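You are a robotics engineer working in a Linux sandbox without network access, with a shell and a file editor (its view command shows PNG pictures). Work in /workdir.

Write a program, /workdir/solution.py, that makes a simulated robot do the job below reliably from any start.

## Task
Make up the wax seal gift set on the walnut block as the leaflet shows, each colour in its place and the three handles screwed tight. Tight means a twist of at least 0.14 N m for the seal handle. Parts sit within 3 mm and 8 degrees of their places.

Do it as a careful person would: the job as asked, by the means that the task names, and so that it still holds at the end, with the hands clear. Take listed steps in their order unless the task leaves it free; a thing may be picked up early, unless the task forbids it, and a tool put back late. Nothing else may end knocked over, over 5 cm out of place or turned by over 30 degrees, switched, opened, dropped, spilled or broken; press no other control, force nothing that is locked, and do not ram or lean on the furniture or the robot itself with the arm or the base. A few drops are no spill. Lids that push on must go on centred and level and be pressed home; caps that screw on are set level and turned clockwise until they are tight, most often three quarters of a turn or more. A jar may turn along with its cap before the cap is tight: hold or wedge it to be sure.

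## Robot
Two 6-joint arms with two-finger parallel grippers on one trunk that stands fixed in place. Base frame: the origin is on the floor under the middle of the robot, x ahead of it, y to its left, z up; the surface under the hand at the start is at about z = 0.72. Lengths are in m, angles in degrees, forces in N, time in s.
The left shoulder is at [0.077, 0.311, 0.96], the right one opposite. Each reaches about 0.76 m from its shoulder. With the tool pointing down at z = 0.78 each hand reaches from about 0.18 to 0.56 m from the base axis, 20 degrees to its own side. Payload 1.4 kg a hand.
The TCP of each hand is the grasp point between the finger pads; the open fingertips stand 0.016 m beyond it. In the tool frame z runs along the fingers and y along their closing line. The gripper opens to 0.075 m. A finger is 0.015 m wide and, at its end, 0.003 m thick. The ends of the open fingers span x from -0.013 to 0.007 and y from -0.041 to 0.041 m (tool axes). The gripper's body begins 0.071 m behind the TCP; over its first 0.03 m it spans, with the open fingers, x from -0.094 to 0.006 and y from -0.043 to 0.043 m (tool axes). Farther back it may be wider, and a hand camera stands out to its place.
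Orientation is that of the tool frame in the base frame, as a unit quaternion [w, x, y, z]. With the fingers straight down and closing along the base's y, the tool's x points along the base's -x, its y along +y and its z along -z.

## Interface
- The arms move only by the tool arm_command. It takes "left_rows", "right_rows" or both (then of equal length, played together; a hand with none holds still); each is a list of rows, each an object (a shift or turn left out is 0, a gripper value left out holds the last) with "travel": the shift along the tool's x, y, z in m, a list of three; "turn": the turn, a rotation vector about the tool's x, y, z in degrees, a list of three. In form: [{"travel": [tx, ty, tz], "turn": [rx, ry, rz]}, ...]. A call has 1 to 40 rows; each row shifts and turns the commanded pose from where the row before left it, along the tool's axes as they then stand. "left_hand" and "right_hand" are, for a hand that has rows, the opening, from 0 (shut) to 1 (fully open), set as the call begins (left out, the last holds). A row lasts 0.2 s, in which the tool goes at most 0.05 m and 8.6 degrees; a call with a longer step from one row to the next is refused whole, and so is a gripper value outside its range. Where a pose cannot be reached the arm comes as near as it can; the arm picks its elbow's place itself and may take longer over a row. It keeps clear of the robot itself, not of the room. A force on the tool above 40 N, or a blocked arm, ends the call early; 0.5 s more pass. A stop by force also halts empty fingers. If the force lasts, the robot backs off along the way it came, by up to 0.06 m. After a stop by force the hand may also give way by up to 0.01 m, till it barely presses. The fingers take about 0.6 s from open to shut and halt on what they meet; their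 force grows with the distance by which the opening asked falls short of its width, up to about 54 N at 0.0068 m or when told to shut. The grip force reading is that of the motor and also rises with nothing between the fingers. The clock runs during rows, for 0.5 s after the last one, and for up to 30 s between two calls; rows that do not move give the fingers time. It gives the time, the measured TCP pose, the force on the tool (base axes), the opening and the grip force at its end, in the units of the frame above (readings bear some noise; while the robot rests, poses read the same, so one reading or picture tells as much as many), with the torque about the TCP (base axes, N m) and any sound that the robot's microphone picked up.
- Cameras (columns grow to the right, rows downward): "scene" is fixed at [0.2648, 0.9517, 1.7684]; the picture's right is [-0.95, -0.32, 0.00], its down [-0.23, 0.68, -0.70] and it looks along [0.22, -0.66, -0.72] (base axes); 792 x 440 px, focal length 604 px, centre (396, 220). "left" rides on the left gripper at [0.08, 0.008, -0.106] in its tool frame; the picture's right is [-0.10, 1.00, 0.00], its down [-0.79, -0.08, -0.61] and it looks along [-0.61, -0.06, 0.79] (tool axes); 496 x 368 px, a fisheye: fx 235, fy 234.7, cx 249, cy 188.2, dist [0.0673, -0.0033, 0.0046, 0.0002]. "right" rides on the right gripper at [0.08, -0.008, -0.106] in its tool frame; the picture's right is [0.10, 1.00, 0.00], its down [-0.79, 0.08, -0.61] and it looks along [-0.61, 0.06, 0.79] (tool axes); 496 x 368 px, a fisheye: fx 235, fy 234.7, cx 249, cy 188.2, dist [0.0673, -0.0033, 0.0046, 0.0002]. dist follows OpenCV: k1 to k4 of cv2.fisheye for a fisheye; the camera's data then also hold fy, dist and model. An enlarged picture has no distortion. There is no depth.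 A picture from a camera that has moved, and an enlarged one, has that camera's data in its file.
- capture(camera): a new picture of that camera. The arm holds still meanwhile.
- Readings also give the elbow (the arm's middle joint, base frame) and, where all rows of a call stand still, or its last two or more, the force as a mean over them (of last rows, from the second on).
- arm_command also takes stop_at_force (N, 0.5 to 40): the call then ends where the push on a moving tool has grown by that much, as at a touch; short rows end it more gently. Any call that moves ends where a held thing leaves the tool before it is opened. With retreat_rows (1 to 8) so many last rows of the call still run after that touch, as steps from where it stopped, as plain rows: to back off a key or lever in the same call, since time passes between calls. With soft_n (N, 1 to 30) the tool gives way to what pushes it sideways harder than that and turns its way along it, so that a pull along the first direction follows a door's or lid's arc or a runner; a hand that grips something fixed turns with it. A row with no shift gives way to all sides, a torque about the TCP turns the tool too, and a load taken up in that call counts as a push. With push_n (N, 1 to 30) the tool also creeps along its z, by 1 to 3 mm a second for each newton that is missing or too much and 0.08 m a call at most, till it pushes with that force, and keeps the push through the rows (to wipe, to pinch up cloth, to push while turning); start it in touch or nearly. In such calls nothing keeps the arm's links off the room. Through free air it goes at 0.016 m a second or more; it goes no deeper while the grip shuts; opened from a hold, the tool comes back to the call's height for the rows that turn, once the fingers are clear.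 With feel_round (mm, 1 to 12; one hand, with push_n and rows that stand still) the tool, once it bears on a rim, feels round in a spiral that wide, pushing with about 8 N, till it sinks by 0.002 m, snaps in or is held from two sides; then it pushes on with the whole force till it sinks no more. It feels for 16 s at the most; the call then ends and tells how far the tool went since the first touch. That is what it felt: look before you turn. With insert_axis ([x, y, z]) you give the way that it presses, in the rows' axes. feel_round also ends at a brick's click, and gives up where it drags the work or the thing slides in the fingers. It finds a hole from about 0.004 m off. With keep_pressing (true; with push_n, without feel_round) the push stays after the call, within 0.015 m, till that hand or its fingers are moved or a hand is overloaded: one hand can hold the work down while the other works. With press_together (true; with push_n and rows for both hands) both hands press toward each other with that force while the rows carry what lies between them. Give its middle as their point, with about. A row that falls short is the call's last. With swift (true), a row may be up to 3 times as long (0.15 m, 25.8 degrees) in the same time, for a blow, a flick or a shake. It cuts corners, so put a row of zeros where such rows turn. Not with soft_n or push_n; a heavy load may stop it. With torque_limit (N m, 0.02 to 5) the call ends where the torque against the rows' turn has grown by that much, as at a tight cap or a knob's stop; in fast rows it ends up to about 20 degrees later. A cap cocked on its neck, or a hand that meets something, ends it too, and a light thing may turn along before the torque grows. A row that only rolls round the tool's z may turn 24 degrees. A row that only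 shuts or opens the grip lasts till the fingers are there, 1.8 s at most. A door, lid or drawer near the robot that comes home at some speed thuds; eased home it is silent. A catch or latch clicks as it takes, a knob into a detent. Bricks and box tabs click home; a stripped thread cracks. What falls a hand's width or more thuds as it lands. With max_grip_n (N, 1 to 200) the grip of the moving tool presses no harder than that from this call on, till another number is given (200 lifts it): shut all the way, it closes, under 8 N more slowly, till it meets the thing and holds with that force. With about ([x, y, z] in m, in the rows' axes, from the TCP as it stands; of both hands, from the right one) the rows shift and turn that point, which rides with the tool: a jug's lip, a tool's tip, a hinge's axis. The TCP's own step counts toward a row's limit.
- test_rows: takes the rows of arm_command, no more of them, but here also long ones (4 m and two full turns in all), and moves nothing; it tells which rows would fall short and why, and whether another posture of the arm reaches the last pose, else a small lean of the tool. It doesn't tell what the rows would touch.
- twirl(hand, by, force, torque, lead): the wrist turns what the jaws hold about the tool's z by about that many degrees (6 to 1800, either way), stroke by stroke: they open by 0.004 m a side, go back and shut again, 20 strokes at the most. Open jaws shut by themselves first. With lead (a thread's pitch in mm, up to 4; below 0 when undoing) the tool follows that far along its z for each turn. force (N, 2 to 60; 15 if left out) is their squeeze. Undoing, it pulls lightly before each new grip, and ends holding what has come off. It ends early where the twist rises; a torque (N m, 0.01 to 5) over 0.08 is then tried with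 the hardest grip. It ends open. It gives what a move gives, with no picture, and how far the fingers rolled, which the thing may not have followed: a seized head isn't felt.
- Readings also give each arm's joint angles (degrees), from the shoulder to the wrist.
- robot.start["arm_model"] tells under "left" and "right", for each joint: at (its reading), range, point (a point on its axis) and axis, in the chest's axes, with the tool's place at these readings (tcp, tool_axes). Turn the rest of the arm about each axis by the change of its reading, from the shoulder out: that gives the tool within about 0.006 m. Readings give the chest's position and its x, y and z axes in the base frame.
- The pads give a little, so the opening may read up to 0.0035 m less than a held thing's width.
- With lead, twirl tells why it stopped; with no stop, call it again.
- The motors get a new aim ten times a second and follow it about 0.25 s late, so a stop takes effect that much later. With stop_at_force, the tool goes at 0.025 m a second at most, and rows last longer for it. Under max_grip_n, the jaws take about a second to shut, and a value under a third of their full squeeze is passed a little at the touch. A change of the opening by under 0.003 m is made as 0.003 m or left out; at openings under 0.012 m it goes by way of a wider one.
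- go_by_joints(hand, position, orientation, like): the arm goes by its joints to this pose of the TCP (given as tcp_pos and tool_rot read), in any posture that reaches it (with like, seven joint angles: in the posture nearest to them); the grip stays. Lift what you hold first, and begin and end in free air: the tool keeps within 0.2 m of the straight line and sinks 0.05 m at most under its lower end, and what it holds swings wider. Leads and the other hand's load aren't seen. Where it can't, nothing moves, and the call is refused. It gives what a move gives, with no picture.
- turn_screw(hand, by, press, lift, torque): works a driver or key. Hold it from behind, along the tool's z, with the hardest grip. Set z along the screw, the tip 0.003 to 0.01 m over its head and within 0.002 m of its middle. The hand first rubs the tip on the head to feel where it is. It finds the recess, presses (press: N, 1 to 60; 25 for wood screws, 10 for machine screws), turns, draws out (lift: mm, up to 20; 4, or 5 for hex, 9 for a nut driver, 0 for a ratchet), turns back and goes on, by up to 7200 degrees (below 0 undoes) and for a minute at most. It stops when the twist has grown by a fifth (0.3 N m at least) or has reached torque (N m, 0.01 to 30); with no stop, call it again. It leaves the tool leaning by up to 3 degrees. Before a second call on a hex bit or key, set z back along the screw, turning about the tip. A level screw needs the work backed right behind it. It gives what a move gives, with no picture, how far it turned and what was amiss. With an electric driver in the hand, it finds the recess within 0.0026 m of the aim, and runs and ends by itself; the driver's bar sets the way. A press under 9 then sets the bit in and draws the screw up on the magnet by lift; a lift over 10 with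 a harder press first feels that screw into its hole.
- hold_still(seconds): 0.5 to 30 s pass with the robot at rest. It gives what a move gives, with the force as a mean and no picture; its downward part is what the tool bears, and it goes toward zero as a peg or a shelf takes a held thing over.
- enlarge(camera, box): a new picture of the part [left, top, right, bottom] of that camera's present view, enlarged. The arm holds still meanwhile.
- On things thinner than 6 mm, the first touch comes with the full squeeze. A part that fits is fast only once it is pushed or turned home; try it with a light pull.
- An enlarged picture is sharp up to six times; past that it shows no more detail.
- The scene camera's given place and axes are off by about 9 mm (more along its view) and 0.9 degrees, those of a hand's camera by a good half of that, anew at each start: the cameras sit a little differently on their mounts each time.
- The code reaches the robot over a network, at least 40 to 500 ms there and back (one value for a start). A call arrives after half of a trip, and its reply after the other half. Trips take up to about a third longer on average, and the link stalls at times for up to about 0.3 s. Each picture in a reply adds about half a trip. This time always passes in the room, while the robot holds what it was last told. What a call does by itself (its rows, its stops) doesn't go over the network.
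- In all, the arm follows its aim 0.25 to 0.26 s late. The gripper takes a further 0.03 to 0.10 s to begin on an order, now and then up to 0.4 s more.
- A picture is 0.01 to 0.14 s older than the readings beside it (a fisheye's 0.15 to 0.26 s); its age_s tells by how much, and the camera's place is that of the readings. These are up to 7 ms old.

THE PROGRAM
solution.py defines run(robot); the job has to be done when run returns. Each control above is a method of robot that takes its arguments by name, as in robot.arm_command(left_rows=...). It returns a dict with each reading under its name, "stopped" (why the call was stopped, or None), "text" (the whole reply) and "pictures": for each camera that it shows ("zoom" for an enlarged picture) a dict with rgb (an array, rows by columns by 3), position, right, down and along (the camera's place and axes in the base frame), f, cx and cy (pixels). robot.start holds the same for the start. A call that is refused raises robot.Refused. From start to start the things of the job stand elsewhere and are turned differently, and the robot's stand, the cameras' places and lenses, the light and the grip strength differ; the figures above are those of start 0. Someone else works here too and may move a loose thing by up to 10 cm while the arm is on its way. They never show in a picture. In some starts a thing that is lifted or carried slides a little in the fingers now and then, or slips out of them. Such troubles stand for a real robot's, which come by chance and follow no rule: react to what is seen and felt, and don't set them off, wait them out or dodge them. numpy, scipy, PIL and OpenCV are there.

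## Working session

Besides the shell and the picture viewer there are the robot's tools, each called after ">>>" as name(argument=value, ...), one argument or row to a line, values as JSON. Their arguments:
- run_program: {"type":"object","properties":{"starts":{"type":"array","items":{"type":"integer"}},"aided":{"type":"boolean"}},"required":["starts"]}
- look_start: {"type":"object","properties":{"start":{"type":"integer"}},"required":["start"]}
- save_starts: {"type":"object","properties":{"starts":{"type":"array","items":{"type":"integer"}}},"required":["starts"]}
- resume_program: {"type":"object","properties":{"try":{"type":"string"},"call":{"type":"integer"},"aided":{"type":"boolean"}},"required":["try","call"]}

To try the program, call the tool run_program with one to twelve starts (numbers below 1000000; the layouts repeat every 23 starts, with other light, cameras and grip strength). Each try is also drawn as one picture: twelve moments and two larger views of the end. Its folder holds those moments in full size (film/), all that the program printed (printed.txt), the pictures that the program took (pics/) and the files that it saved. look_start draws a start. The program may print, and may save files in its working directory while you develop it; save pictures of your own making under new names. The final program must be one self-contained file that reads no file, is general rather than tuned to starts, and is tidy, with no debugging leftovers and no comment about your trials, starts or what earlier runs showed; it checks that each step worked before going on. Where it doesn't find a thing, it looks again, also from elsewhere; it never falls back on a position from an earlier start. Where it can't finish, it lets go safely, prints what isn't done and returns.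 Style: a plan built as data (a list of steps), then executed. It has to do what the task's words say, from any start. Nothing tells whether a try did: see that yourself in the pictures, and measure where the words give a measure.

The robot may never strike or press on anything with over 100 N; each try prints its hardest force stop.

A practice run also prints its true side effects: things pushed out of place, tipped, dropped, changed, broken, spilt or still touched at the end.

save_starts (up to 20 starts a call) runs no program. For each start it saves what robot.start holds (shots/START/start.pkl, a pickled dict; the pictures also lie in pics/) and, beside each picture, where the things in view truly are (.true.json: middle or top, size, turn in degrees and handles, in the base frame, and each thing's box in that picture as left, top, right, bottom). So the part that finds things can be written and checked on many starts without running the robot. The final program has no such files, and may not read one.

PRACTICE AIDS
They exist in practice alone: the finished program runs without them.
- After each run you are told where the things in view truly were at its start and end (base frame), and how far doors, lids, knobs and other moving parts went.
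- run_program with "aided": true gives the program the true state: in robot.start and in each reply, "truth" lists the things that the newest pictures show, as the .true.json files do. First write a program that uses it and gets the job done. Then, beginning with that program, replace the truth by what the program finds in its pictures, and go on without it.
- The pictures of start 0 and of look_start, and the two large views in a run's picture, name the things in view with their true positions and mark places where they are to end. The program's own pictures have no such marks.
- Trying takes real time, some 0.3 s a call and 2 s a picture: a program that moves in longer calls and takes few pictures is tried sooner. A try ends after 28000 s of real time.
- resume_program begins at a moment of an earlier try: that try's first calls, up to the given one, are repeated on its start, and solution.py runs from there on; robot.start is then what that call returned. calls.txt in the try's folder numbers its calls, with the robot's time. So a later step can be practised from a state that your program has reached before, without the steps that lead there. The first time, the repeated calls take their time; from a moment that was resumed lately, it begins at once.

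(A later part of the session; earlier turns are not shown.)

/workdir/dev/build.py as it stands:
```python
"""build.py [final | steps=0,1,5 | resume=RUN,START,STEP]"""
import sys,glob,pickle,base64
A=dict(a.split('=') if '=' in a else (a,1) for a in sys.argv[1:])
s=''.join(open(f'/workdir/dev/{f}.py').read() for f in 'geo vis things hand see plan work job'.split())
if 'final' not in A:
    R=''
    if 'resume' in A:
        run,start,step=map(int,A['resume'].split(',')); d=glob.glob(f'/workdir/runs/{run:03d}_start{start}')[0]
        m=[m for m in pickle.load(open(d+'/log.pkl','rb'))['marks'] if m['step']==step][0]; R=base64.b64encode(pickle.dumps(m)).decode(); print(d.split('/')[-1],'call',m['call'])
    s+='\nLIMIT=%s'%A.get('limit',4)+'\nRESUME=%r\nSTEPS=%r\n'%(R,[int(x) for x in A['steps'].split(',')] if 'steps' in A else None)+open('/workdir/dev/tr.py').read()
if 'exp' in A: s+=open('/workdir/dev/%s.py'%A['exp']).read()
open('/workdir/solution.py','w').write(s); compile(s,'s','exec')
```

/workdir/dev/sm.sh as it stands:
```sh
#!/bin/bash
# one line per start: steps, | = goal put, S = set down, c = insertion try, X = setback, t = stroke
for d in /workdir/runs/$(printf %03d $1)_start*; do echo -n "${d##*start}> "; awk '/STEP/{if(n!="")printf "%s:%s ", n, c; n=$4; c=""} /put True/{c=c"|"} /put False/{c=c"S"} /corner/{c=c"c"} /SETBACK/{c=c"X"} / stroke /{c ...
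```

```bash
cd /workdir/dev; sed -n 261,500p work.py; cat tr.py; python3 build.py limit=8
```

```text
                seen = max(found, key=lambda s: s.score)
            else:
                self.failed_grips.append(seen.pose @ take.grip)
                self.lose(part, seen.pose)
                seen, hand = self.find(part), None
        raise Setback(f"the {part.name} is not seen the same way twice")

    def scoop(self, hand, grip, take):
        """With slanting jaws, slides the lower fingertip along the table in under a handle and keeps it down."""
        side = -int(np.sign(grip[2, 1]))
        finger = apply(grip @ shift(side * Y * take.opening / 2), FINGERS[side].corners)
        ahead = unit(-side * grip[:3, 1] * [1, 1, 0])
        touching = shift(-Z * (SURFACE.gap(finger).min() + MM)) @ grip
        path = [shift(ahead * mm * MM) @ touching for mm in range(-6, 5, 2)]
        path += [shift(-Z * mm * MM) @ path[-1] for mm in (2, 4, 6, 7)]
        hand.follow(between(hand.pose, path[0], 4 * MM) + path, pressing=True)

    def draw_near(self, rake, T):
        path = [T @ P for P in rake.path]
        down, up = ([shift(Z * mm * MM) @ P for mm in range(3, 25, 3)] for P in (path[0], path[-1]))
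        rake.hand.move(down[-1], 10 * MM)
        rake.hand.follow(down[::-1] + path + up)

    def pick_up(self, part, goal):
        for _ in range(8):
            take, seen, route = self.approach(part, goal)
            if isinstance(take, Take):
                break
            self.draw_near(take, seen.pose)
        else:
            raise Setback(f"the {part.name} stays out of reach")
        hand, grip = take.hand, seen.pose @ take.grip
        self.failed_grips.append(grip)
        hand.move(hovering(grip, 24 * MM), opening=take.opening)
        if take.makeshift and abs(grip[2, 1]) > 0.4:
            self.scoop(hand, grip, take)
        else:
            hand.move(grip, 5 * MM, stop_at_force=10)
        hand.shut(part.form.squeeze)
        width = hand.width + part.form.squeeze * PAD_GIVE
        if abs(width - take.width) > 3.5 * MM:
            raise Setback(f"the fingers have missed the {part.name}")
        hand.load = Load(part, part.form.as_felt(take.hold, width), width)
        self.sightings = [s for s in self.sightings if s is not seen and (s.part is not part or s.score > LIKELY)]
        hand.move(shift(0.015 * Z) @ hovering(hand.pose, HOVER - 0.015))
        self.watch(hand)
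        self.failed_grips.pop()
        return take, route

    def release(self, hand):
        hand.open(hand.load.width + 2 * NARROW_GAP + MM)
        self.withdraw(hand)

    def set_down(self, hand, T):
        part, hold, _ = hand.load
        self.travel(hand, shift(Z * 0.04) @ T @ hold)
        with suppress(Setback):
            self.watch(hand)
        hand.move(shift(Z * 0.02) @ T @ hand.load.hold)
        lowest = apply(T, part.form.shape.corners)[:, 2].min()
        hand.move(shift(Z * (TABLE - PRESS - lowest)) @ T @ hand.load.hold, 4 * MM, pressing=True)
        self.release(hand)
        self.lose(part, T)

    def fetch(self, part, goal):
        """Gets a part into a hand in such a way that it can be put at its goal."""
        for _ in range(5):
            take, route = self.pick_up(part, goal)
            hand = take.hand
            T, arrived = route.put(hand, hand.load.hold, hand.load.width, take.makeshift)
            if T is None:
                raise Setback(f"the {part.name} is held awkwardly")
            if arrived:
                return hand, T
            self.set_down(hand, T)
        raise Setback(f"the {part.name} does not come to lie handily")

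    def gather(self):
        """Brings in the handles that have rolled far off, while none stands on the block in the arms' way."""
        for part in [part for part in PARTS.values() if part.form is HANDLE]:
            seen = max((s for s in self.sightings if s.part is part), key=lambda s: s.score, default=None)
            if seen and remote(self.hands, middle_of(part, seen.pose)):
                take, route = self.pick_up(part, seat_of("square pocket") @ shift(Z * ON_STUD))
                T, _ = route.put(take.hand, take.hand.load.hold, take.hand.load.width, makeshift=True)
                if T is None:
                    raise Setback(f"there is no place for the {part.name}")
                self.set_down(take.hand, T)

    def insert(self, hand, goal, depth):
        """Lines the held part up over its goal, where a rim stands this high, and lowers it home.

        The camera is least sure of how far away the part is; if it catches on the rim, it feels round, also nearer and farther."""
        part, obstacles, spot = hand.load.part, Obstacles(self.things()), middle_of(hand.load.part, goal)

        def above(height, farther=0):
            away = unit((spot - (hand.pose @ hand.mount)[:3, 3]) * [1, 1, 0])
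            return shift(Z * height + away * farther * MM) @ goal @ hand.load.hold

        self.travel(hand, above(depth + 25 * MM))
        T = self.watch(hand)
        for farther, radius in ((0, 0), (0, 3), (0, 4.5), (-2, 3), (2, 3), (0, 4.5)):
            goal = nearest_turn(part.form, goal, T)
            if hand.room(above(0)) < 2 or obstacles.crowding(above(depth - MM)[None], *np.full((2, 1), hand.width)) == np.inf:
                break
            hand.follow([above(depth + mm * MM, farther) for mm in (14, 9, 4)])
            self.watch(hand, spot)
            down = [above(z, farther) for z in np.linspace(depth + 3 * MM, depth - PRESS, 4)]
            hand.follow(down + [shift(p) @ down[-1] for p in spiral(radius)] + [above(-2.5 * MM, farther)], pressing=True)
            T = self.watch(hand, spot)
            if highest_corner(part.form, T, goal) < depth / 2 and length(middle_of(part, T)[:2] - spot[:2]) < 5 * MM:
                return goal
        if part.form is HANDLE or highest_corner(part.form, T, goal) > depth + 3 * MM:
            raise Setback(f"the {part.name} does not go in")
        return goal

    def put(self, name, goal, depth):
        part = PARTS[name]
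        hand, goal = self.fetch(part, goal)
        self.placed[name] = self.insert(hand, goal, depth)
        self.sightings = [s for s in self.sightings if s.part is not part]
        self.release(hand)
        return hand

    def lay(self, name, pocket):
        if name not in self.placed:
            hand, part = self.put(name, seat_of(pocket), POCKET_DEPTH), PARTS[name]
            view = self.observe(hand, middle_of(part, self.placed[name]), part.form.shape.radius + 0.03, [name])
            if not self.sits(view, hand, name):
                self.check(name)

    def recover(self):
        """After a setback, sets down what is still held and takes the hands out of the things."""
        for hand in self.hands:
            if hand.holding:
                with suppress(Setback):
                    self.put_aside(hand)
            if hand.holding:
                with suppress(Setback):
                    hand.move(shift(Z * (TABLE - hand.pose[2, 3])) @ hand.pose, 5 * MM, stop_at_force=8, pressing=True)
            if hand.load:
                self.lose(hand.load.part, hand.carried()[0][1])
            if hand.anchors and not hand.parked:
                with suppress(Setback):
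                    hand.open(max(hand.width + 8 * MM, 15 * MM))
                    self.withdraw(hand)

    def put_aside(self, hand):
        hand.move(shift(Z * 0.03) @ hand.pose)
        part, hold, width = hand.load
        T, _ = Route(part.form, HERE, self.hands, Obstacles(self.things())).put(hand, hold, width, makeshift=True)
        if T is not None:
            self.set_down(hand, T)

    # Screwing

    def stroke(self, name):
        """The hand and the poses for a long clockwise stroke round a standing handle, with steep fingers if possible."""
        obstacles, options = Obstacles(self.fixed([name]) + self.loose()), []
        bulb = shift(np.r_[self.placed[name][:2, 3], 58 * MM + (ON_STUD + SCREWED_HOME) / 2 - POCKET_DEPTH])
        for hand, lean in product(self.hands, range(10, 56, 5)):
            poses = np.array([bulb @ tool_pose([0, 0, 0], heading, lean) @ shift(-PADS) for heading in range(720, 0, -6)])
            free = (hand.room(poses) > 12) & (hand.angles(poses)[:, 2] > 45) & (hand.room(poses @ shift(-HOVER * Z)) > 6)
            free[free] = obstacles.crowding(poses[free], *np.outer([STROKE_OPENING, 27 * MM], np.ones(free.sum()))) < 2.5
            for first, last in np.flatnonzero(np.diff(np.r_[False, free, False])).reshape(-1, 2):
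                spare = max(0, last - first - 25) // 2
                worth = min(last - first, 25) - np.interp(lean, [0, 40, 55], [0, 5, 16])
                options += [(worth, hand, poses[first + spare:last - spare])] * int(last - first > 5)
        if not options:
            raise Setback(f"there is no room to turn the {name}")
        return max(options, key=lambda o: o[0])[1:]

    def examine(self, hand, name, die):
        """Looks at a handle on its die, and tells the gap between the two."""
        seat, blockers = self.placed[die], hand.gripper() + self.fixed([name, die])
        view = self.observe(hand, seat[:3, 3] + 0.03 * Z, 0.06, [name], anchor=False)
        D, _ = refit(view, PARTS[die], seat, blockers + [(HANDLE.shape, self.placed[name])], 4, [0.7, 0.7, 3], np.zeros(3))
        H, score = refit(view, PARTS[name], D @ inv(seat) @ self.placed[name], blockers, 3, [0.4, 0.4, 3], np.zeros(3))
        if score < LIKELY:
            raise Setback(f"the {name} does not show on its die")
        gap = (inv(D) @ H)[2, 3] - SCREWED_HOME
        self.placed[name] = seat @ shift(Z * np.clip(SCREWED_HOME + gap, SCREWED_HOME, ON_STUD))
        return gap

    def rehearse(self, hand, poses, name, die):
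        """Goes backward along a stroke with open fingers, and tells the poses to aim at so as to follow it truly."""
        self.travel(hand, poses[-1] @ shift(-HOVER * Z), STROKE_OPENING)
        self.examine(hand, name, die)
        marks, errors = [len(poses) - 1, len(poses) // 2, 0], []
        for last, mark in zip(marks[:1] + marks, marks):
            hand.follow(between(hand.pose, poses[last], 10 * MM) + list(poses[mark:last][::-1]), STROKE_PACE)
            self.examine(hand, name, die)
            errors.append(hand.error)
        errors = interp1d(marks, errors, axis=0)(range(len(poses)))
        return np.array([nudged(T, *-error) for T, error in zip(poses, errors)])

    def twist(self, hand, poses, piece):
        """Turns through a stroke piece by piece, and tells how far it got and whether the handle withstood."""
        for end in range(piece, len(poses) + piece - 1, piece):
            hand.follow(shift(-Z * PRESS) @ poses[end - piece + 1:end + 1], STROKE_PACE, pressing=True)
            if hand.read("wrist_torque")[2] > TWIST:
                return end, True
        return len(poses), False

    def screw_on(self, name, die):
        """Sets a handle on its die's stud and turns it stroke by stroke, till it has twice withstood the twist."""
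        if self.amiss(name, slack=6 * MM):
            self.lose(PARTS[name], self.placed[name])
            self.check(die)
        if die not in self.placed:
            raise Setback(f"the {die} is not in its pocket")
        if name not in self.placed:
            self.put(name, self.placed[die] @ shift(Z * ON_STUD), STUD_TOP - ON_STUD)
        hand, poses = self.stroke(name)
        poses = self.rehearse(hand, poses, name, die)
        gap, stops, turned = self.placed[name][2, 3] + POCKET_DEPTH - SCREWED_HOME, 0, 0
        while turned < 3000 and stops < 4:
            hand.error = np.zeros((2, 3))
            hand.shut(STROKE_GRIP if turned < 2000 else 200)
            if abs(hand.width - 26 * MM) > 3 * MM:
                raise Setback(f"the fingers have missed the {name}")
            end, withstood = self.twist(hand, poses, 5 if gap < 1.5 * MM or stops else len(poses))
            hand.open(STROKE_OPENING)
            gap, stops, turned = self.examine(hand, name, die), (stops + 1) * withstood, turned + 6 * end
            if stops > 1 and gap < 1.5 * MM:
                self.placed[name] = self.placed[die] @ shift(Z * SCREWED_HOME)
                return self.withdraw(hand)
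            hand.error = np.zeros((2, 3))
            hand.follow(poses[end::-1], STROKE_PACE)
        raise Setback(f"the {name} does not get tight")


# ---- development tracing
import pickle, time, base64, traceback
np.set_printoptions(precision=1, suppress=True, linewidth=250)
_T = dict(calls=0, t=0, truth=None, views=[], marks=[], f=open("trace.txt", "w", buffering=1), t0=time.process_time())
def note(*a): print("%3d %4.0f" % (_T["calls"], _T["t"]), *a, file=_T["f"])
def _p(T): return "%s r%s" % (T[:3, 3] * 1000, turn_of(T))
class Recorder:
    def __init__(s, robot):
        s.robot, s.start, s.Refused = robot, robot.start, robot.Refused
        if RESUME:
            s.start = s.hold_still(seconds=.5)
            s.start["pictures"] = {n: s.capture(camera=n)["pictures"][n] for n in SIDE}
    def __getattr__(s, k):
        def call(**a):
            r = getattr(s.robot, k)(**a); _T["calls"] += 1; _T["t"] = r.get("time_s", _T["t"])
            if "truth" in r: _T["truth"] = [t for t in r["truth"] if "size" in t]
            if k == "arm_command":
                h = "left" if "left_rows" in a else "right"; F = np.array(r[h + "_contact_force"])
                odd = [l for l in r["text"].split("\n") if ":" not in l[:26] or any(w in l.lower() for w in ("sound", "hear", "short", "reach"))]
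                odd = [l for l in odd if l.strip() and "joints allow" not in l]
                if r["stopped"] or odd or length(F) > 12: note("  !", h, "F", F, r["stopped"] or "", " | ".join(odd)[:260])
            return r
        return call
def _wrap(cls, name, after=None, before=None):
    f = getattr(cls, name)
    def g(self, *a, **k):
        b = before(self, *a, **k) if before else None
        r = f(self, *a, **k)
        if after: after(r, b, self, *a, **k)
        return r
    setattr(cls, name, g)
def _view(v, b, h, window):
    v.rec = dict(call=_T["calls"], hand=h.name, window=list(window), pose=v.pose, f=v.f, centre=v.centre, items=[], truth=_T["truth"], reading=h.reading, base=h.base, bias=h.bias, mount=h.mount, width=h.width, joints=h.read("joint angles"), error=h.error, load=h.load and (h.load.part.name, h.load.hold))
    _T["views"].append(v.rec)
_wrap(Hand, "enlarge", _view)
_wrap(Hand, "calibrate", lambda r, b, h: note("calibrate", h.name, r, _p(inv(b) @ h.mount)), lambda h: h.mount)
_localise, _fit = localise, fit
def fit(*a, **k):
    r = _fit(*a, **k); _T["q"] = max(_T.get("q", 0), r[1]); return r
def localise(view, tool, point, placed, blockers):
    _T["q"] = 0; T, shown = _localise(view, tool, point, placed, blockers); r, p = offset(tool, T)
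    if _T["q"]: note("   loc q%.2f shown%.2f" % (_T["q"], shown), r, p * 1000)
    view.rec["loc"], view.rec["shown"], view.rec["blockers"], view.rec["point"] = _T["q"], shown, len(blockers), point
    view.rec["placed"] = dict(_T["bench"].placed)
    if shown: view.rec["pose"] = T @ view.rec["mount"]
    return T, shown
_wrap(Bench, "__init__", lambda r, b, s, robot: _T.update(bench=s))
def _learnt(r, b, h, tool, anchor):
    if len(h.anchors) > b[0]: note("   anchor", h.name, len(h.anchors), "innov", b[1][0], b[1][1] * 1000, "bias", h.bias, "base", inv(h.base)[:3, 3] * 1000)
_wrap(Hand, "correct", _learnt, lambda h, tool, anchor: (len(h.anchors), offset(h.reckoned(), tool)))
_detect = detect
def detect(view, *a):
    S = _detect(view, *a); view.rec["items"] += [(s.part.name, s.pose, s.score) for s in S]
    note("   see", "; ".join("%s %.2f %s t%.0f" % (s.part.name[:9], s.score, (middle_of(s.part, s.pose) * 1000).round().astype(int), angle(s.pose[:3, 2], Z)) + (" " + _near(s.part, s.pose)) * bool(s.distance < .3 and s.score > .4) for s in S))
    return S
_refit, _astray = refit, astray
def refit(view, part, T, *a, **k):
    r = _refit(view, part, T, *a, **k)
    view.rec["items"].append((part.name, *r)); d = offset(T @ shift(part.form.shape.middle), r[0] @ shift(part.form.shape.middle))
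    note("   fit", part.name, "q%.2f" % r[1], "at", r[0][:3, 3] * 1000, "t%.1f" % angle(r[0][:3, 2], Z), "moved", d[0], d[1] * 1000, _near(part, r[0]))
    return r
def astray(*a):
    r = _T["astray"] = _astray(*a); return r
def _near(part, T):
    if not _T["truth"]: return ""
    B = [t for v in _T["views"] for t in v["truth"] or [] if "walnut" in t["name"]]
    if not B: return ""
    o = np.array(B[0]["centre"]) + [0, 0, .01]; c = middle_of(part, T)
    t = min([t for t in _T["truth"] if part.name.split()[-1] in t["name"]], key=lambda t: length(t["centre"] - o - c), default=None)
    return "" if t is None else "TRUE%s t%s" % (((t["centre"] - o - c) * 1000).round().astype(int), t["tilt"])
def _take(k, b, R, T, sur):
    G = T @ k.grip
    if isinstance(k, Rake): return note(" RAKE", k.hand.name, "cost %.1f n%d lean%.0f room%.0f" % (k.cost, len(k.path), angle(G[:3, 2], -Z), k.hand.room(G)), "at", middle_of(PARTS["pink handle"], T) * 1000)
    note(" take", k.hand.name, "MAKESHIFT" * int(k.makeshift), "cost %.1f w%.0f open%.0f lean%.0f roll%.0f skew%.0f room%.0f" % (k.cost, k.width * 1000, k.opening * 1000, angle(G[:3, 2], -Z), angle(G[:3, 1], Z) - 90, length(offset(k.grip, k.hold)[0]), k.hand.room(G)))
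_wrap(Route, "take", _take)
_wrap(Bench, "draw_near", lambda r, *a: note(" DRAWN"))
_wrap(Route, "put", lambda r, *a, **k: note(" put", r[1], r[0] is not None and _p(r[0])))
_wrap(Hand, "shut", lambda r, b, h, f: note("  shut w%.1f g%s" % (h.width * 1000, h.read("finger_force")), "F", h.read("contact_force")))
_wrap(Bench, "sits", lambda r, b, s, v, h, n, *a: note(" sits", n, r, "%.1f" % (_T.get("astray", 0) * 1000)))
_wrap(Bench, "stroke", lambda r, b, s, n: note(" stroke", r[0].name, len(r[1]) * 6, "lean%.0f" % angle(r[1][0][:3, 2], -Z)))
_wrap(Bench, "examine", lambda r, b, s, h, *a: note("  gap %.1f" % (r * 1000), "err", h.error[1] * 1000, "F", h.read("contact_force"), "M", h.read("wrist_torque")))
def _settled(r, b, h):
    d = length(h.reading[:3, 3] - b[0][:3, 3]) * 1000; _T.setdefault("settles", []).append((_T["calls"] - b[1], d))
    if _T["calls"] - b[1] > 2 or d > 3: note("   settle", h.name, _T["calls"] - b[1], "%.1f" % d, np.array(h.read("joint angles")).round().astype(int))
_wrap(Hand, "settle", _settled, lambda h: (h.reading, _T["calls"]))
_wrap(Hand, "follow", lambda r, b, h, poses, *a, **k: k.get("pressing") and note("  pressed", offset(poses[-1], h.pose)[1] * 1000, offset(poses[-1], h.pose)[0], "F", h.read("contact_force"), "M", h.read("wrist_torque"), "w%.1f" % (h.width * 1000)))
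_wrap(Hand, "follow", lambda r, b, h, poses, *a, **k: h.load and len(poses) == 3 and not k and note("  lag", offset(poses[-1], h.pose)[1] * 1000))
_hc = highest_corner
def highest_corner(*a):
    r = _hc(*a); note("  corner %.1f" % (r * 1000)); return r
import sys
_wrap(Bench, "recover", None, lambda s: note("RECOVER", "" if isinstance(sys.exc_info()[1], Setback) else "CRASH " + traceback.format_exc()))
_init = Setback.__init__
def _said(s, *a):
    note("SETBACK", *a); _init(s, *a); _T["setbacks"] = _T.get("setbacks", 0) + 1
    if _T["setbacks"] > LIMIT: raise _Enough
class _Enough(BaseException): pass
Setback.__init__ = _said
def _state(b):
    return dict(hands=[dict(mount=h.mount, base=h.base, error=h.error, bias=h.bias, doubt=h.doubt, aim=h.aim, anchors=list(h.anchors), parked=h.parked) for h in b.hands], sightings=[(s.part.name, s.pose, s.score, s.distance) for s in b.sightings], placed=dict(b.placed))
_attempt = attempt
def attempt(bench, step, *a, **k):
    i = PLAN.index(step)
    if RESUME:
        S = pickle.loads(base64.b64decode(RESUME))
        if i < S["step"] and not _T.get("resumed"): return True
        if i == S["step"] and not _T.get("resumed"):
            _T["resumed"] = True; _T["calls"] += S["call"]
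            for h, d in zip(bench.hands, S["hands"]): h.__dict__.update(d)
            bench.sightings = [Sighting(PARTS[n], *r) for n, *r in S["sightings"]]; bench.placed = S["placed"]
    if STEPS and i not in STEPS: return True
    note("STEP", i, step.aim, "cpu %.0f" % (time.process_time() - _T["t0"])); _T["marks"].append(dict(_state(bench), step=i, call=_T["calls"]))
    return _attempt(bench, step, *a, **k)
_run = run
def run(robot):
    try: _run(Recorder(robot))
    except _Enough: print("dev limit on setbacks")
    except Exception: note("CRASH", traceback.format_exc()); raise
    finally:
        note("END cpu %.0f rss %d" % (time.process_time() - _T["t0"], __import__("resource").getrusage(0).ru_maxrss / 1024)); pickle.dump(dict(views=_T["views"], marks=_T["marks"], settles=_T.get("settles")), open("log.pkl", "wb"))
```

>>> run_program(
  starts=[3,9,7,10,1,4,25,28,31,34],
  aided=true,
)

```text
start 3: the program ran to its end; ended at 2255 s after 1009 calls; force stops 1, the hardest at 40 N; side effects: none; picture: runs/030_start3/film.png
truly, at the start (base frame, m): square seal die middle [0.618, -0.188, 0.741], turned -130.0 degrees; hexagonal seal die middle [0.601, -0.094, 0.741], turned 22.0 degrees; triangular seal die middle [0.368, -0.106, 0.727], turned 95.0 degrees; sealing wax stick middle [0.469, 0.367, 0.736], turned -108.0 degrees; sealing wax stick middle [0.43, 0.508, 0.734], turned -180.0 degrees; sealing wax stick middle [0.384, 0.171, 0.726], turned 4.0 degrees; sealing wax stick middle [0.583, 0.437, 0.736], turned -166.0 degrees; tea light middle [0.561, 0.337, 0.737], turned 34.0 degrees; seal handle middle [0.394, -0.239, 0.739], turned -143.0 degrees; seal handle middle [0.48, -0.11, 0.741], turned -91.0 degrees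; seal handle middle [0.66, 0.041, 0.734], turned -43.0 degrees; round stamp middle [0.46, -0.57, 0.736], turned -90.0 degrees; folded blue t-shirt middle [0.29, -0.647, 0.751], turned -89.0 degrees; folded blue t-shirt middle [0.294, -0.654, 0.73], turned -91.0 degrees; walnut gift block middle [0.515, 0.125, 0.738], turned -90.0 degrees; seal set kit board middle [0.515, 0.125, 0.732], turned -90.0 degrees
truly, at the end (base frame, m): square seal die middle [0.553, 0.084, 0.753], turned -93.0 degrees; hexagonal seal die middle [0.553, 0.024, 0.753], turned 26.0 degrees; triangular seal die middle [0.49, 0.084, 0.753], turned -92.0 degrees; sealing wax stick middle [0.517, 0.229, 0.748], turned -90.0 degrees; sealing wax stick middle [0.516, 0.198, 0.748], turned 90.0 degrees; sealing wax stick middle [0.518, 0.168, 0.748], turned 90.0 degrees; sealing wax stick middle [0.518, 0.138, 0.748], turned 90.0 degrees; tea light middle [0.481, 0.026, 0.749], turned -13.0 degrees; seal handle middle [0.553, 0.084, 0.795], turned -135.0 degrees; seal handle middle [0.553, 0.024, 0.795], turned -85.0 degrees; seal handle middle [0.485, 0.084, 0.795], turned -154.0 degrees; folded blue t-shirt middle [0.29, -0.647, 0.751], turned -89.0 degrees; round stamp middle [0.46, -0.57, 0.736], turned -90.0 degrees; folded blue t-shirt middle [0.294, -0.654, 0.73], turned -91.0 degrees
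Setback on the way to the handles within easy reach: the left arm was stopped: stopped in row 1 (left hand): the force on the tool passed its limit at 40 N (the readings are from after the stop); the commanded pose is now the measured one

start 9: the program ran to its end; ended at 1955 s after 997 calls; force stops 0; side effects: none; picture: runs/030_start9/film.png
truly, at the start (base frame, m): square seal die middle [0.613, -0.263, 0.741], turned 133.0 degrees; hexagonal seal die middle [0.428, -0.148, 0.741], turned -24.0 degrees; triangular seal die middle [0.371, 0.122, 0.732], turned 66.0 degrees; sealing wax stick middle [0.53, 0.33, 0.736], turned -92.0 degrees; sealing wax stick middle [0.382, 0.199, 0.734], turned 32.0 degrees; sealing wax stick middle [0.375, 0.401, 0.726], turned 40.0 degrees; sealing wax stick middle [0.467, 0.392, 0.736], turned 145.0 degrees; tea light middle [0.56, 0.375, 0.737], turned -84.0 degrees; seal handle middle [0.503, -0.245, 0.743], turned -175.0 degrees; seal handle middle [0.488, -0.156, 0.741], turned -23.0 degrees; seal handle middle [0.737, -0.053, 0.732], turned 7.0 degrees; walnut gift block middle [0.515, 0.025, 0.738], turned -90.0 degrees; seal set kit board middle [0.515, 0.025, 0.732], turned -90.0 degrees; folded blue t-shirt middle [0.29, -0.747, 0.751], turned -89.0 degrees; round stamp middle [0.46, -0.67, 0.736], turned -90.0 degrees; folded blue t-shirt middle [0.294, -0.754, 0.73], turned -91.0 degrees
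truly, at the end (base frame, m): square seal die middle [0.553, -0.016, 0.753], turned 178.0 degrees; hexagonal seal die middle [0.553, -0.076, 0.753], turned -94.0 degrees; triangular seal die middle [0.482, -0.02, 0.753], turned 148.0 degrees; sealing wax stick middle [0.517, 0.129, 0.748], turned -90.0 degrees; sealing wax stick middle [0.517, 0.099, 0.748], turned 90.0 degrees; sealing wax stick middle [0.518, 0.07, 0.748], turned 90.0 degrees; sealing wax stick middle [0.518, 0.04, 0.748], turned 90.0 degrees; tea light middle [0.48, -0.074, 0.749], turned -111.0 degrees; seal handle middle [0.553, -0.016, 0.795], turned -105.0 degrees; seal handle middle [0.553, -0.076, 0.795], turned -54.0 degrees; seal handle middle [0.485, -0.016, 0.795], turned 121.0 degrees; folded blue t-shirt middle [0.29, -0.747, 0.751], turned -89.0 degrees; round stamp middle [0.46, -0.67, 0.736], turned -90.0 degrees; folded blue t-shirt middle [0.294, -0.754, 0.73], turned -91.0 degrees

start 7: the program ran to its end; ended at 1690 s after 941 calls; force stops 0; side effects: none; picture: runs/030_start7/film.png
truly, at the start (base frame, m): square seal die middle [0.388, -0.412, 0.732], turned 141.0 degrees; hexagonal seal die middle [0.514, -0.41, 0.737], turned -96.0 degrees; triangular seal die middle [0.442, -0.383, 0.741], turned 69.0 degrees; sealing wax stick middle [0.436, 0.245, 0.736], turned 50.0 degrees; sealing wax stick middle [0.378, 0.114, 0.726], turned 1.0 degrees; sealing wax stick middle [0.447, 0.354, 0.735], turned 36.0 degrees; sealing wax stick middle [0.396, -0.032, 0.736], turned 150.0 degrees; tea light middle [0.603, 0.331, 0.737], turned 147.0 degrees; seal handle middle [0.638, -0.282, 0.738], turned 88.0 degrees; seal handle middle [0.645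, -0.118, 0.736], turned 19.0 degrees; seal handle middle [0.561, -0.452, 0.732], turned -160.0 degrees; folded blue t-shirt middle [0.29, -0.797, 0.751], turned -89.0 degrees; folded blue t-shirt middle [0.294, -0.804, 0.73], turned -91.0 degrees; round stamp middle [0.46, -0.72, 0.736], turned -90.0 degrees
truly, at the end (base frame, m): square seal die middle [0.553, -0.064, 0.753], turned 88.0 degrees; hexagonal seal die middle [0.553, -0.124, 0.753], turned -35.0 degrees; triangular seal die middle [0.482, -0.059, 0.753], turned 28.0 degrees; sealing wax stick middle [0.517, 0.081, 0.748], turned 90.0 degrees; sealing wax stick middle [0.518, 0.052, 0.748], turned 90.0 degrees; sealing wax stick middle [0.518, 0.022, 0.748], turned 90.0 degrees; sealing wax stick middle [0.517, -0.009, 0.748], turned -90.0 degrees; tea light middle [0.482, -0.122, 0.749], turned 115.0 degrees; seal handle middle [0.553, -0.064, 0.795], turned 151.0 degrees; seal handle middle [0.553, -0.124, 0.795], turned -74.0 degrees; seal handle middle [0.485, -0.064, 0.795], turned -50.0 degrees; round stamp middle [0.46, -0.72, 0.736], turned -90.0 degrees; folded blue t-shirt middle [0.29, -0.797, 0.751], turned -89.0 degrees; folded blue t-shirt middle [0.294, -0.804, 0.73], turned -91.0 degrees
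Setback on the way to the pink handle tight on the hexagonal die: the pink handle has slipped

start 10: the program ran to its end; ended at 1712 s after 937 calls; force stops 0; side effects: none; picture: runs/030_start10/film.png
truly, at the start (base frame, m): square seal die middle [0.397, -0.039, 0.741], turned 130.0 degrees; hexagonal seal die middle [0.378, -0.215, 0.732], turned 137.0 degrees; triangular seal die middle [0.447, -0.245, 0.741], turned -139.0 degrees; sealing wax stick middle [0.465, 0.415, 0.736], turned -85.0 degrees; sealing wax stick middle [0.494, 0.328, 0.736], turned -104.0 degrees; sealing wax stick middle [0.381, 0.345, 0.734], turned 67.0 degrees; sealing wax stick middle [0.375, 0.219, 0.734], turned -105.0 degrees; tea light middle [0.507, 0.493, 0.737], turned -117.0 degrees; seal handle middle [0.588, -0.309, 0.732], turned 123.0 degrees; seal handle middle [0.714, -0.033, 0.732], turned -99.0 degrees; seal handle middle [0.387, 0.081, 0.736], turned 143.0 degrees; folded blue t-shirt middle [0.29, -0.647, 0.751], turned -89.0 degrees; folded blue t-shirt middle [0.294, -0.654, 0.73], turned -91.0 degrees; round stamp middle [0.46, -0.57, 0.736], turned -90.0 degrees; walnut gift block middle [0.515, 0.125, 0.738], turned -90.0 degrees; seal set kit board middle [0.515, 0.125, 0.732], turned -90.0 degrees
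truly, at the end (base frame, m): square seal die middle [0.553, 0.084, 0.753], turned 177.0 degrees; hexagonal seal die middle [0.553, 0.024, 0.753], turned 85.0 degrees; triangular seal die middle [0.482, 0.08, 0.753], turned 148.0 degrees; sealing wax stick middle [0.517, 0.229, 0.748], turned -90.0 degrees; sealing wax stick middle [0.518, 0.199, 0.748], turned -90.0 degrees; sealing wax stick middle [0.518, 0.17, 0.748], turned 90.0 degrees; sealing wax stick middle [0.517, 0.139, 0.748], turned -90.0 degrees; tea light middle [0.48, 0.027, 0.749], turned 129.0 degrees; seal handle middle [0.553, 0.084, 0.795], turned 24.0 degrees; seal handle middle [0.553, 0.024, 0.795], turned -30.0 degrees; seal handle middle [0.485, 0.084, 0.795], turned 101.0 degrees; folded blue t-shirt middle [0.29, -0.647, 0.751], turned -89.0 degrees; folded blue t-shirt middle [0.294, -0.654, 0.73], turned -91.0 degrees; round stamp middle [0.46, -0.57, 0.736], turned -90.0 degrees; walnut gift block middle [0.517, 0.124, 0.738], turned -90.0 degrees
Setback on the way to the teal handle tight on the square die: the teal handle has slipped

start 1: the program ran to its end; ended at 1644 s after 891 calls; force stops 0; side effects: none; picture: runs/030_start1/film.png
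truly, at the start (base frame, m): square seal die middle [0.631, -0.363, 0.732], turned 136.0 degrees; hexagonal seal die middle [0.61, -0.279, 0.741], turned 50.0 degrees; triangular seal die middle [0.489, -0.151, 0.741], turned 179.0 degrees; sealing wax stick middle [0.498, 0.31, 0.736], turned -87.0 degrees; sealing wax stick middle [0.562, 0.378, 0.736], turned -173.0 degrees; sealing wax stick middle [0.442, 0.223, 0.736], turned -170.0 degrees; sealing wax stick middle [0.378, 0.399, 0.727], turned -4.0 degrees; tea light middle [0.546, 0.237, 0.737], turned 45.0 degrees; seal handle middle [0.389, -0.137, 0.738], turned 148.0 degrees; seal handle middle [0.377, -0.281, 0.734], turned -155.0 degrees; seal handle middle [0.499, -0.348, 0.738], turned -130.0 degrees; folded blue t-shirt middle [0.29, -0.747, 0.751], turned -89.0 degrees; round stamp middle [0.46, -0.67, 0.736], turned -90.0 degrees; walnut gift block middle [0.515, 0.025, 0.738], turned -90.0 degrees; seal set kit board middle [0.515, 0.025, 0.732], turned -90.0 degrees; folded blue t-shirt middle [0.294, -0.754, 0.73], turned -91.0 degrees
truly, at the end (base frame, m): square seal die middle [0.553, -0.014, 0.753], turned 177.0 degrees; hexagonal seal die middle [0.553, -0.074, 0.753], turned 25.0 degrees; triangular seal die middle [0.49, -0.014, 0.753], turned -92.0 degrees; sealing wax stick middle [0.517, 0.132, 0.748], turned -90.0 degrees; sealing wax stick middle [0.517, 0.102, 0.748], turned 90.0 degrees; sealing wax stick middle [0.516, 0.071, 0.748], turned -90.0 degrees; sealing wax stick middle [0.518, 0.042, 0.748], turned -90.0 degrees; tea light middle [0.481, -0.073, 0.749], turned 17.0 degrees; seal handle middle [0.553, -0.014, 0.795], turned -132.0 degrees; seal handle middle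 [0.553, -0.074, 0.795], turned -63.0 degrees; seal handle middle [0.485, -0.014, 0.795], turned -95.0 degrees; round stamp middle [0.46, -0.67, 0.736], turned -90.0 degrees; folded blue t-shirt middle [0.29, -0.747, 0.751], turned -89.0 degrees; folded blue t-shirt middle [0.294, -0.754, 0.73], turned -91.0 degrees
Setback on the way to the pink handle tight on the hexagonal die: the pink handle has slipped
Setback on the way to the pink handle tight on the hexagonal die: the pink handle does not go in

start 4: the program ran to its end; ended at 1906 s after 1059 calls; force stops 0; side effects: none; picture: runs/030_start4/film.png
truly, at the start (base frame, m): square seal die middle [0.482, -0.426, 0.741], turned 67.0 degrees; hexagonal seal die middle [0.446, -0.282, 0.741], turned 125.0 degrees; triangular seal die middle [0.377, -0.157, 0.732], turned 87.0 degrees; sealing wax stick middle [0.371, 0.113, 0.726], turned -5.0 degrees; sealing wax stick middle [0.49, 0.132, 0.736], turned 83.0 degrees; sealing wax stick middle [0.627, 0.231, 0.736], turned -16.0 degrees; sealing wax stick middle [0.427, 0.31, 0.727], turned 95.0 degrees; tea light middle [0.531, 0.318, 0.728], turned -30.0 degrees; seal handle middle [0.663, -0.263, 0.732], turned 16.0 degrees; seal handle middle [0.289, -0.133, 0.732], turned 43.0 degrees; seal handle middle [0.54, -0.317, 0.747], turned -76.0 degrees; walnut gift block middle [0.515, -0.075, 0.738], turned -90.0 degrees; seal set kit board middle [0.515, -0.075, 0.732], turned -90.0 degrees; embossing roller carrier plate middle [0.66, 0.715, 0.865], slid to 0.0 (shut 0.0, open 0.25)
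truly, at the end (base frame, m): square seal die middle [0.552, -0.114, 0.753], turned 87.0 degrees; hexagonal seal die middle [0.552, -0.174, 0.753], turned -155.0 degrees; triangular seal die middle [0.482, -0.11, 0.753], turned 28.0 degrees; sealing wax stick middle [0.517, 0.031, 0.748], turned -90.0 degrees; sealing wax stick middle [0.517, 0.002, 0.748], turned 90.0 degrees; sealing wax stick middle [0.518, -0.03, 0.748], turned -90.0 degrees; sealing wax stick middle [0.517, -0.06, 0.748], turned 90.0 degrees; tea light middle [0.48, -0.173, 0.749], turned -158.0 degrees; seal handle middle [0.552, -0.114, 0.795], turned 114.0 degrees; seal handle middle [0.552, -0.174, 0.795], turned -72.0 degrees; seal handle middle [0.484, -0.114, 0.795], turned 28.0 degrees; round stamp middle [0.46, -0.77, 0.736], turned -90.0 degrees; folded blue t-shirt middle [0.29, -0.847, 0.751], turned -89.0 degrees
truly, parts that move: embossing roller carrier plate slides from 0 (shut) to 250 (open) mm: 0 at the start, 0 to 0 on the way, 0 at the end
Setback on the way to the purple stick in slot 4: not in place: purple stick

start 25: the program ran to its end; ended at 1799 s after 1027 calls; force stops 2, the hardest at 40 N; side effects: none; picture: runs/030_start25/film.png
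truly, at the start (base frame, m): square seal die middle [0.562, -0.317, 0.732], turned 47.0 degrees; hexagonal seal die middle [0.378, 0.039, 0.732], turned 120.0 degrees; triangular seal die middle [0.404, -0.108, 0.741], turned -34.0 degrees; sealing wax stick middle [0.571, 0.436, 0.736], turned -179.0 degrees; sealing wax stick middle [0.522, 0.311, 0.736], turned -4.0 degrees; sealing wax stick middle [0.633, 0.368, 0.736], turned 178.0 degrees; sealing wax stick middle [0.595, 0.267, 0.736], turned 59.0 degrees; tea light middle [0.453, 0.321, 0.737], turned 14.0 degrees; seal handle middle [0.662, -0.19, 0.735], turned 126.0 degrees; seal handle middle [0.648, -0.296, 0.738], turned -75.0 degrees; seal handle middle [0.441, -0.217, 0.741], turned -113.0 degrees; walnut gift block middle [0.515, 0.075, 0.738], turned -90.0 degrees; seal set kit board middle [0.515, 0.075, 0.732], turned -90.0 degrees
truly, at the end (base frame, m): square seal die middle [0.553, 0.035, 0.753], turned 87.0 degrees; hexagonal seal die middle [0.553, -0.025, 0.753], turned 26.0 degrees; triangular seal die middle [0.49, 0.035, 0.753], turned -92.0 degrees; sealing wax stick middle [0.518, 0.18, 0.748], turned 90.0 degrees; sealing wax stick middle [0.516, 0.15, 0.748], turned -90.0 degrees; sealing wax stick middle [0.517, 0.12, 0.748], turned -90.0 degrees; sealing wax stick middle [0.518, 0.09, 0.748], turned 90.0 degrees; tea light middle [0.481, -0.023, 0.749], turned -133.0 degrees; seal handle middle [0.553, 0.035, 0.795], turned 138.0 degrees; seal handle middle [0.553, -0.025, 0.795], turned 53.0 degrees; seal handle middle [0.485, 0.035, 0.795], turned -66.0 degrees; round stamp middle [0.46, -0.62, 0.736], turned -90.0 degrees; folded blue t-shirt middle [0.29, -0.697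, 0.751], turned -89.0 degrees; folded blue t-shirt middle [0.294, -0.704, 0.73], turned -91.0 degrees
Setback on the way to the pink handle tight on the hexagonal die: the pink handle does not show on its die
Setback on the way to the yellow handle tight on the triangular die: the right arm was stopped: stopped in row 22 (right hand): the force on the tool passed its limit at 40 N (the readings are from after the stop); the commanded pose is now the measured one

start 28: the program ran to its end; ended at 1782 s after 913 calls; force stops 0; side effects: none; picture: runs/030_start28/film.png
truly, at the start (base frame, m): square seal die middle [0.628, -0.286, 0.741], turned -38.0 degrees; hexagonal seal die middle [0.614, -0.364, 0.741], turned -111.0 degrees; triangular seal die middle [0.509, -0.332, 0.741], turned 164.0 degrees; sealing wax stick middle [0.46, 0.315, 0.727], turned -84.0 degrees; sealing wax stick middle [0.594, 0.301, 0.735], turned -53.0 degrees; sealing wax stick middle [0.426, 0.079, 0.736], turned -87.0 degrees; sealing wax stick middle [0.492, 0.213, 0.736], turned -29.0 degrees; tea light middle [0.376, 0.186, 0.728], turned -57.0 degrees; seal handle middle [0.602, -0.296, 0.741], turned -161.0 degrees; seal handle middle [0.389, -0.306, 0.738], turned 119.0 degrees; seal handle middle [0.464, -0.417, 0.741], turned -104.0 degrees; walnut gift block middle [0.515, -0.075, 0.738], turned -90.0 degrees; seal set kit board middle [0.515, -0.075, 0.732], turned -90.0 degrees; embossing roller carrier plate middle [0.66, 0.715, 0.865], slid to 0.0 (shut 0.0, open 0.25)
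truly, at the end (base frame, m): square seal die middle [0.552, -0.114, 0.753], turned -3.0 degrees; hexagonal seal die middle [0.552, -0.174, 0.753], turned -95.0 degrees; triangular seal die middle [0.482, -0.118, 0.753], turned 148.0 degrees; sealing wax stick middle [0.516, 0.031, 0.748], turned -90.0 degrees; sealing wax stick middle [0.517, 0.001, 0.748], turned -90.0 degrees; sealing wax stick middle [0.517, -0.028, 0.748], turned -90.0 degrees; sealing wax stick middle [0.517, -0.059, 0.748], turned -90.0 degrees; tea light middle [0.48, -0.172, 0.749], turned -100.0 degrees; seal handle middle [0.552, -0.114, 0.795], turned -83.0 degrees; seal handle middle [0.552, -0.174, 0.795], turned -134.0 degrees; seal handle middle [0.484, -0.114, 0.795], turned -120.0 degrees; round stamp middle [0.46, -0.77, 0.736], turned -90.0 degrees
truly, parts that move: embossing roller carrier plate slides from 0 (shut) to 250 (open) mm: 0 at the start, 0 to 0 on the way, 0 at the end

start 31: the program ran to its end; ended at 1554 s after 842 calls; force stops 0; side effects: none; picture: runs/030_start31/film.png
truly, at the start (base frame, m): square seal die middle [0.423, -0.366, 0.732], turned 38.0 degrees; hexagonal seal die middle [0.648, -0.039, 0.737], turned 97.0 degrees; triangular seal die middle [0.628, 0.113, 0.741], turned -83.0 degrees; sealing wax stick middle [0.418, 0.303, 0.736], turned 85.0 degrees; sealing wax stick middle [0.513, 0.272, 0.736], turned -176.0 degrees; sealing wax stick middle [0.5, 0.367, 0.736], turned 134.0 degrees; sealing wax stick middle [0.375, 0.395, 0.727], turned 163.0 degrees; tea light middle [0.604, 0.264, 0.737], turned -147.0 degrees; seal handle middle [0.419, -0.274, 0.741], turned -138.0 degrees; seal handle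 middle [0.43, -0.22, 0.741], turned -111.0 degrees; seal handle middle [0.529, -0.27, 0.743], turned -154.0 degrees; walnut gift block middle [0.515, 0.025, 0.738], turned -90.0 degrees; seal set kit board middle [0.515, 0.025, 0.732], turned -90.0 degrees
truly, at the end (base frame, m): square seal die middle [0.552, -0.014, 0.753], turned 177.0 degrees; hexagonal seal die middle [0.552, -0.074, 0.753], turned 85.0 degrees; triangular seal die middle [0.489, -0.014, 0.753], turned -92.0 degrees; sealing wax stick middle [0.517, 0.132, 0.748], turned 90.0 degrees; sealing wax stick middle [0.516, 0.101, 0.748], turned -90.0 degrees; sealing wax stick middle [0.517, 0.072, 0.748], turned 90.0 degrees; sealing wax stick middle [0.517, 0.041, 0.748], turned 90.0 degrees; tea light middle [0.48, -0.072, 0.749], turned 177.0 degrees; seal handle middle [0.552, -0.014, 0.795], turned 117.0 degrees; seal handle middle [0.552, -0.074, 0.795], turned -96.0 degrees; seal handle middle [0.484, -0.014, 0.795], turned 134.0 degrees; round stamp middle [0.46, -0.67, 0.736], turned -90.0 degrees; folded blue t-shirt middle [0.29, -0.747, 0.751], turned -89.0 degrees; folded blue t-shirt middle [0.294, -0.754, 0.73], turned -91.0 degrees

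start 34: the program ran to its end; ended at 1956 s after 1070 calls; force stops 0; side effects: none; picture: runs/030_start34/film.png
truly, at the start (base frame, m): square seal die middle [0.459, 0.029, 0.741], turned 2.0 degrees; hexagonal seal die middle [0.511, -0.04, 0.741], turned 149.0 degrees; triangular seal die middle [0.431, 0.129, 0.737], turned -119.0 degrees; sealing wax stick middle [0.426, 0.361, 0.726], turned 154.0 degrees; sealing wax stick middle [0.547, 0.32, 0.736], turned 79.0 degrees; sealing wax stick middle [0.559, 0.513, 0.734], turned -1.0 degrees; sealing wax stick middle [0.644, 0.502, 0.735], turned -139.0 degrees; tea light middle [0.504, 0.504, 0.734], turned 125.0 degrees; seal handle middle [0.562, -0.168, 0.741], turned 9.0 degrees; seal handle middle [0.427, -0.268, 0.732], turned -129.0 degrees; seal handle middle [0.73, -0.101, 0.732], turned 48.0 degrees; folded blue t-shirt middle [0.34, -0.647, 0.751], turned -89.0 degrees; round stamp middle [0.51, -0.57, 0.736], turned -90.0 degrees; folded blue t-shirt middle [0.344, -0.654, 0.73], turned -91.0 degrees
truly, at the end (base frame, m): square seal die middle [0.603, 0.084, 0.753], turned 87.0 degrees; hexagonal seal die middle [0.603, 0.024, 0.753], turned 146.0 degrees; triangular seal die middle [0.54, 0.083, 0.753], turned -92.0 degrees; sealing wax stick middle [0.568, 0.228, 0.748], turned -90.0 degrees; sealing wax stick middle [0.567, 0.198, 0.748], turned 89.0 degrees; sealing wax stick middle [0.568, 0.169, 0.748], turned -90.0 degrees; sealing wax stick middle [0.568, 0.139, 0.748], turned -90.0 degrees; tea light middle [0.531, 0.025, 0.749], turned -15.0 degrees; seal handle middle [0.603, 0.084, 0.795], turned 132.0 degrees; seal handle middle [0.603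, 0.024, 0.795], turned 73.0 degrees; seal handle middle [0.535, 0.084, 0.795], turned -17.0 degrees; folded blue t-shirt middle [0.34, -0.647, 0.751], turned -89.0 degrees; folded blue t-shirt middle [0.344, -0.654, 0.73], turned -91.0 degrees; round stamp middle [0.51, -0.57, 0.736], turned -90.0 degrees
```

```bash
cd /workdir/dev; ./sm.sh 30; grep -n "SETBACK" -B14 -A8 /workdir/runs/030_start3/trace.txt | cut -c1-260
```

```text
1> 2:|c 3:|c 4:|c 5:|c 7:|c 8:|c 9:|c 10:|c 13:|ccT 14:XX 14:|XS 14:|cT 15:|cccT [891 1644 END cpu 99 rss 299]
10> 2:|c 3:|cc 4:|c 5:|c 7:|c 8:|c 9:|c 10:|cc 12:S 13:X 13:S|cT 14:|cT 15:|cT [937 1712 END cpu 141 rss 313]
25> 2:|c 3:|c 4:SS|c 5:|c 7:|c 8:|c 9:|cc 10:|c 13:S|cT 14:|cccTX 14:|cT 15:|XX 15:S|cT [1027 1799 END cpu 127 rss 327]
28> 2:|c 3:|c 4:|c 5:|cccc 7:S|c 8:|c 9:|c 10:|c 13:|cT 14:|cccT 15:|ccT [913 1782 END cpu 108 rss 319]
3> 2:|c 3:|c 4:S|cc 5:|cc 7:|c 8:|c 9:|c 10:S|c 12:X 12:S 13:S|cT 14:S|ccT 15:|cT [1009 2254 END cpu 135 rss 301]
31> 2:|c 3:|c 4:|c 5:|cc 7:|c 8:|c 9:S|c 10:|c 13:|cT 14:|ccT 15:|cT [842 1554 END cpu 114 rss 321]
34> 2:S|cc 3:|c 4:|cc 5:|cccccc 7:|c 8:|c 9:|c 10:|c 12:S 13:SS|cT 14:S|cT 15:|ccT [1070 1956 END cpu 137 rss 329]
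4> 2:SS|c 3:|c 4:|c 5:|ccccX 5:|ccc 7:S|c 8:|cc 9:|c 10:|c 13:S|cT 14:S|cT 15:|cT [1059 1906 END cpu 127 rss 318]
7> 2:|c 3:S|c 4:|c 5:|c 7:|c 8:|c 9:|cc 10:|c 13:S|cT 14:X 14:S|cT 15:S|cccT [941 1690 END cpu 147 rss 297]
9> 2:|c 3:|c 4:S|c 5:|c 7:|c 8:|c 9:|c 10:|c 12:S 13:S|cT 14:S|cT 15:|cT [997 1955 END cpu 155 rss 317]
266-364  711  sits square die True 0.7
267-364  711    fit hexagonal die q0.64 at [ 36.4 -99.5  -6.2] t1.4 moved [-1. -1. -0.] [0.2 0.7 0.6] TRUE[ 1 -1 -1] t0
268-364  711  sits hexagonal die True 1.0
269-364  711    fit triangular die q0.68 at [-30.8 -39.3  -7.4] t1.3 moved [-0.3 -1.2  0. ] [ 1.   0.8 -0.6] TRUE[ 5 -1  0] t0
270-364  711  sits triangular die True 1.4
271-364  711 STEP 12 the handles within easy reach cpu 69
272-368  718    see yellow ha 0.70 [150 -85 -14] t92 TRUE[-5  1  0] t94
273-368  718  take left MAKESHIFT cost 9.0 w27 open33 lean45 roll39 skew0 room24
274-371  733    see yellow ha 0.67 [147 -83 -13] t94 TRUE[-2 -1 -1] t94
275-371  733  take left MAKESHIFT cost 6.8 w27 open39 lean45 roll35 skew0 room20
276-374  743   ! left F [-15.5   4.9  21.8]  
277-375  744   ! left F [-15.8   4.1  20.8]  
278-375  744   pressed [-6.1  7.8  5.9] [3.  1.9 0.4] F [-15.8, 4.1, 20.8] M [0.2, 0.46, 0.14] w39.2
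279-376  746   ! left F [-3.7  2.3  1. ] stopped in row 1 (left hand): the force on the tool passed its limit at 40 N (the readings are from after the stop); the commanded pose is now the measured one stopped in row 1 (left hand): the force on the tool passed 
280:376  746 SETBACK the left arm was stopped: stopped in row 1 (left hand): the force on the tool passed its limit at 40 N (the readings are from after the stop); the commanded pose is now the measured one
281-376  746 RECOVER 
282-379  752 STEP 12 the handles within easy reach cpu 78
283-383  760    see yellow ha 0.69 [146 -87 -13] t92 TRUE[-4  5 -1] t94
284-383  760  take left MAKESHIFT cost 12.0 w27 open39 lean46 roll34 skew0 room16
285-386  775    see yellow ha 0.64 [144 -84 -13] t94 TRUE[-2  2 -1] t94
286-386  775  take left MAKESHIFT cost 9.9 w27 open39 lean45 roll33 skew0 room19
287-389  784   ! left F [-16.9   4.6  18.8]  
288-390  786   ! left F [-16.    5.4  19.6]  
```

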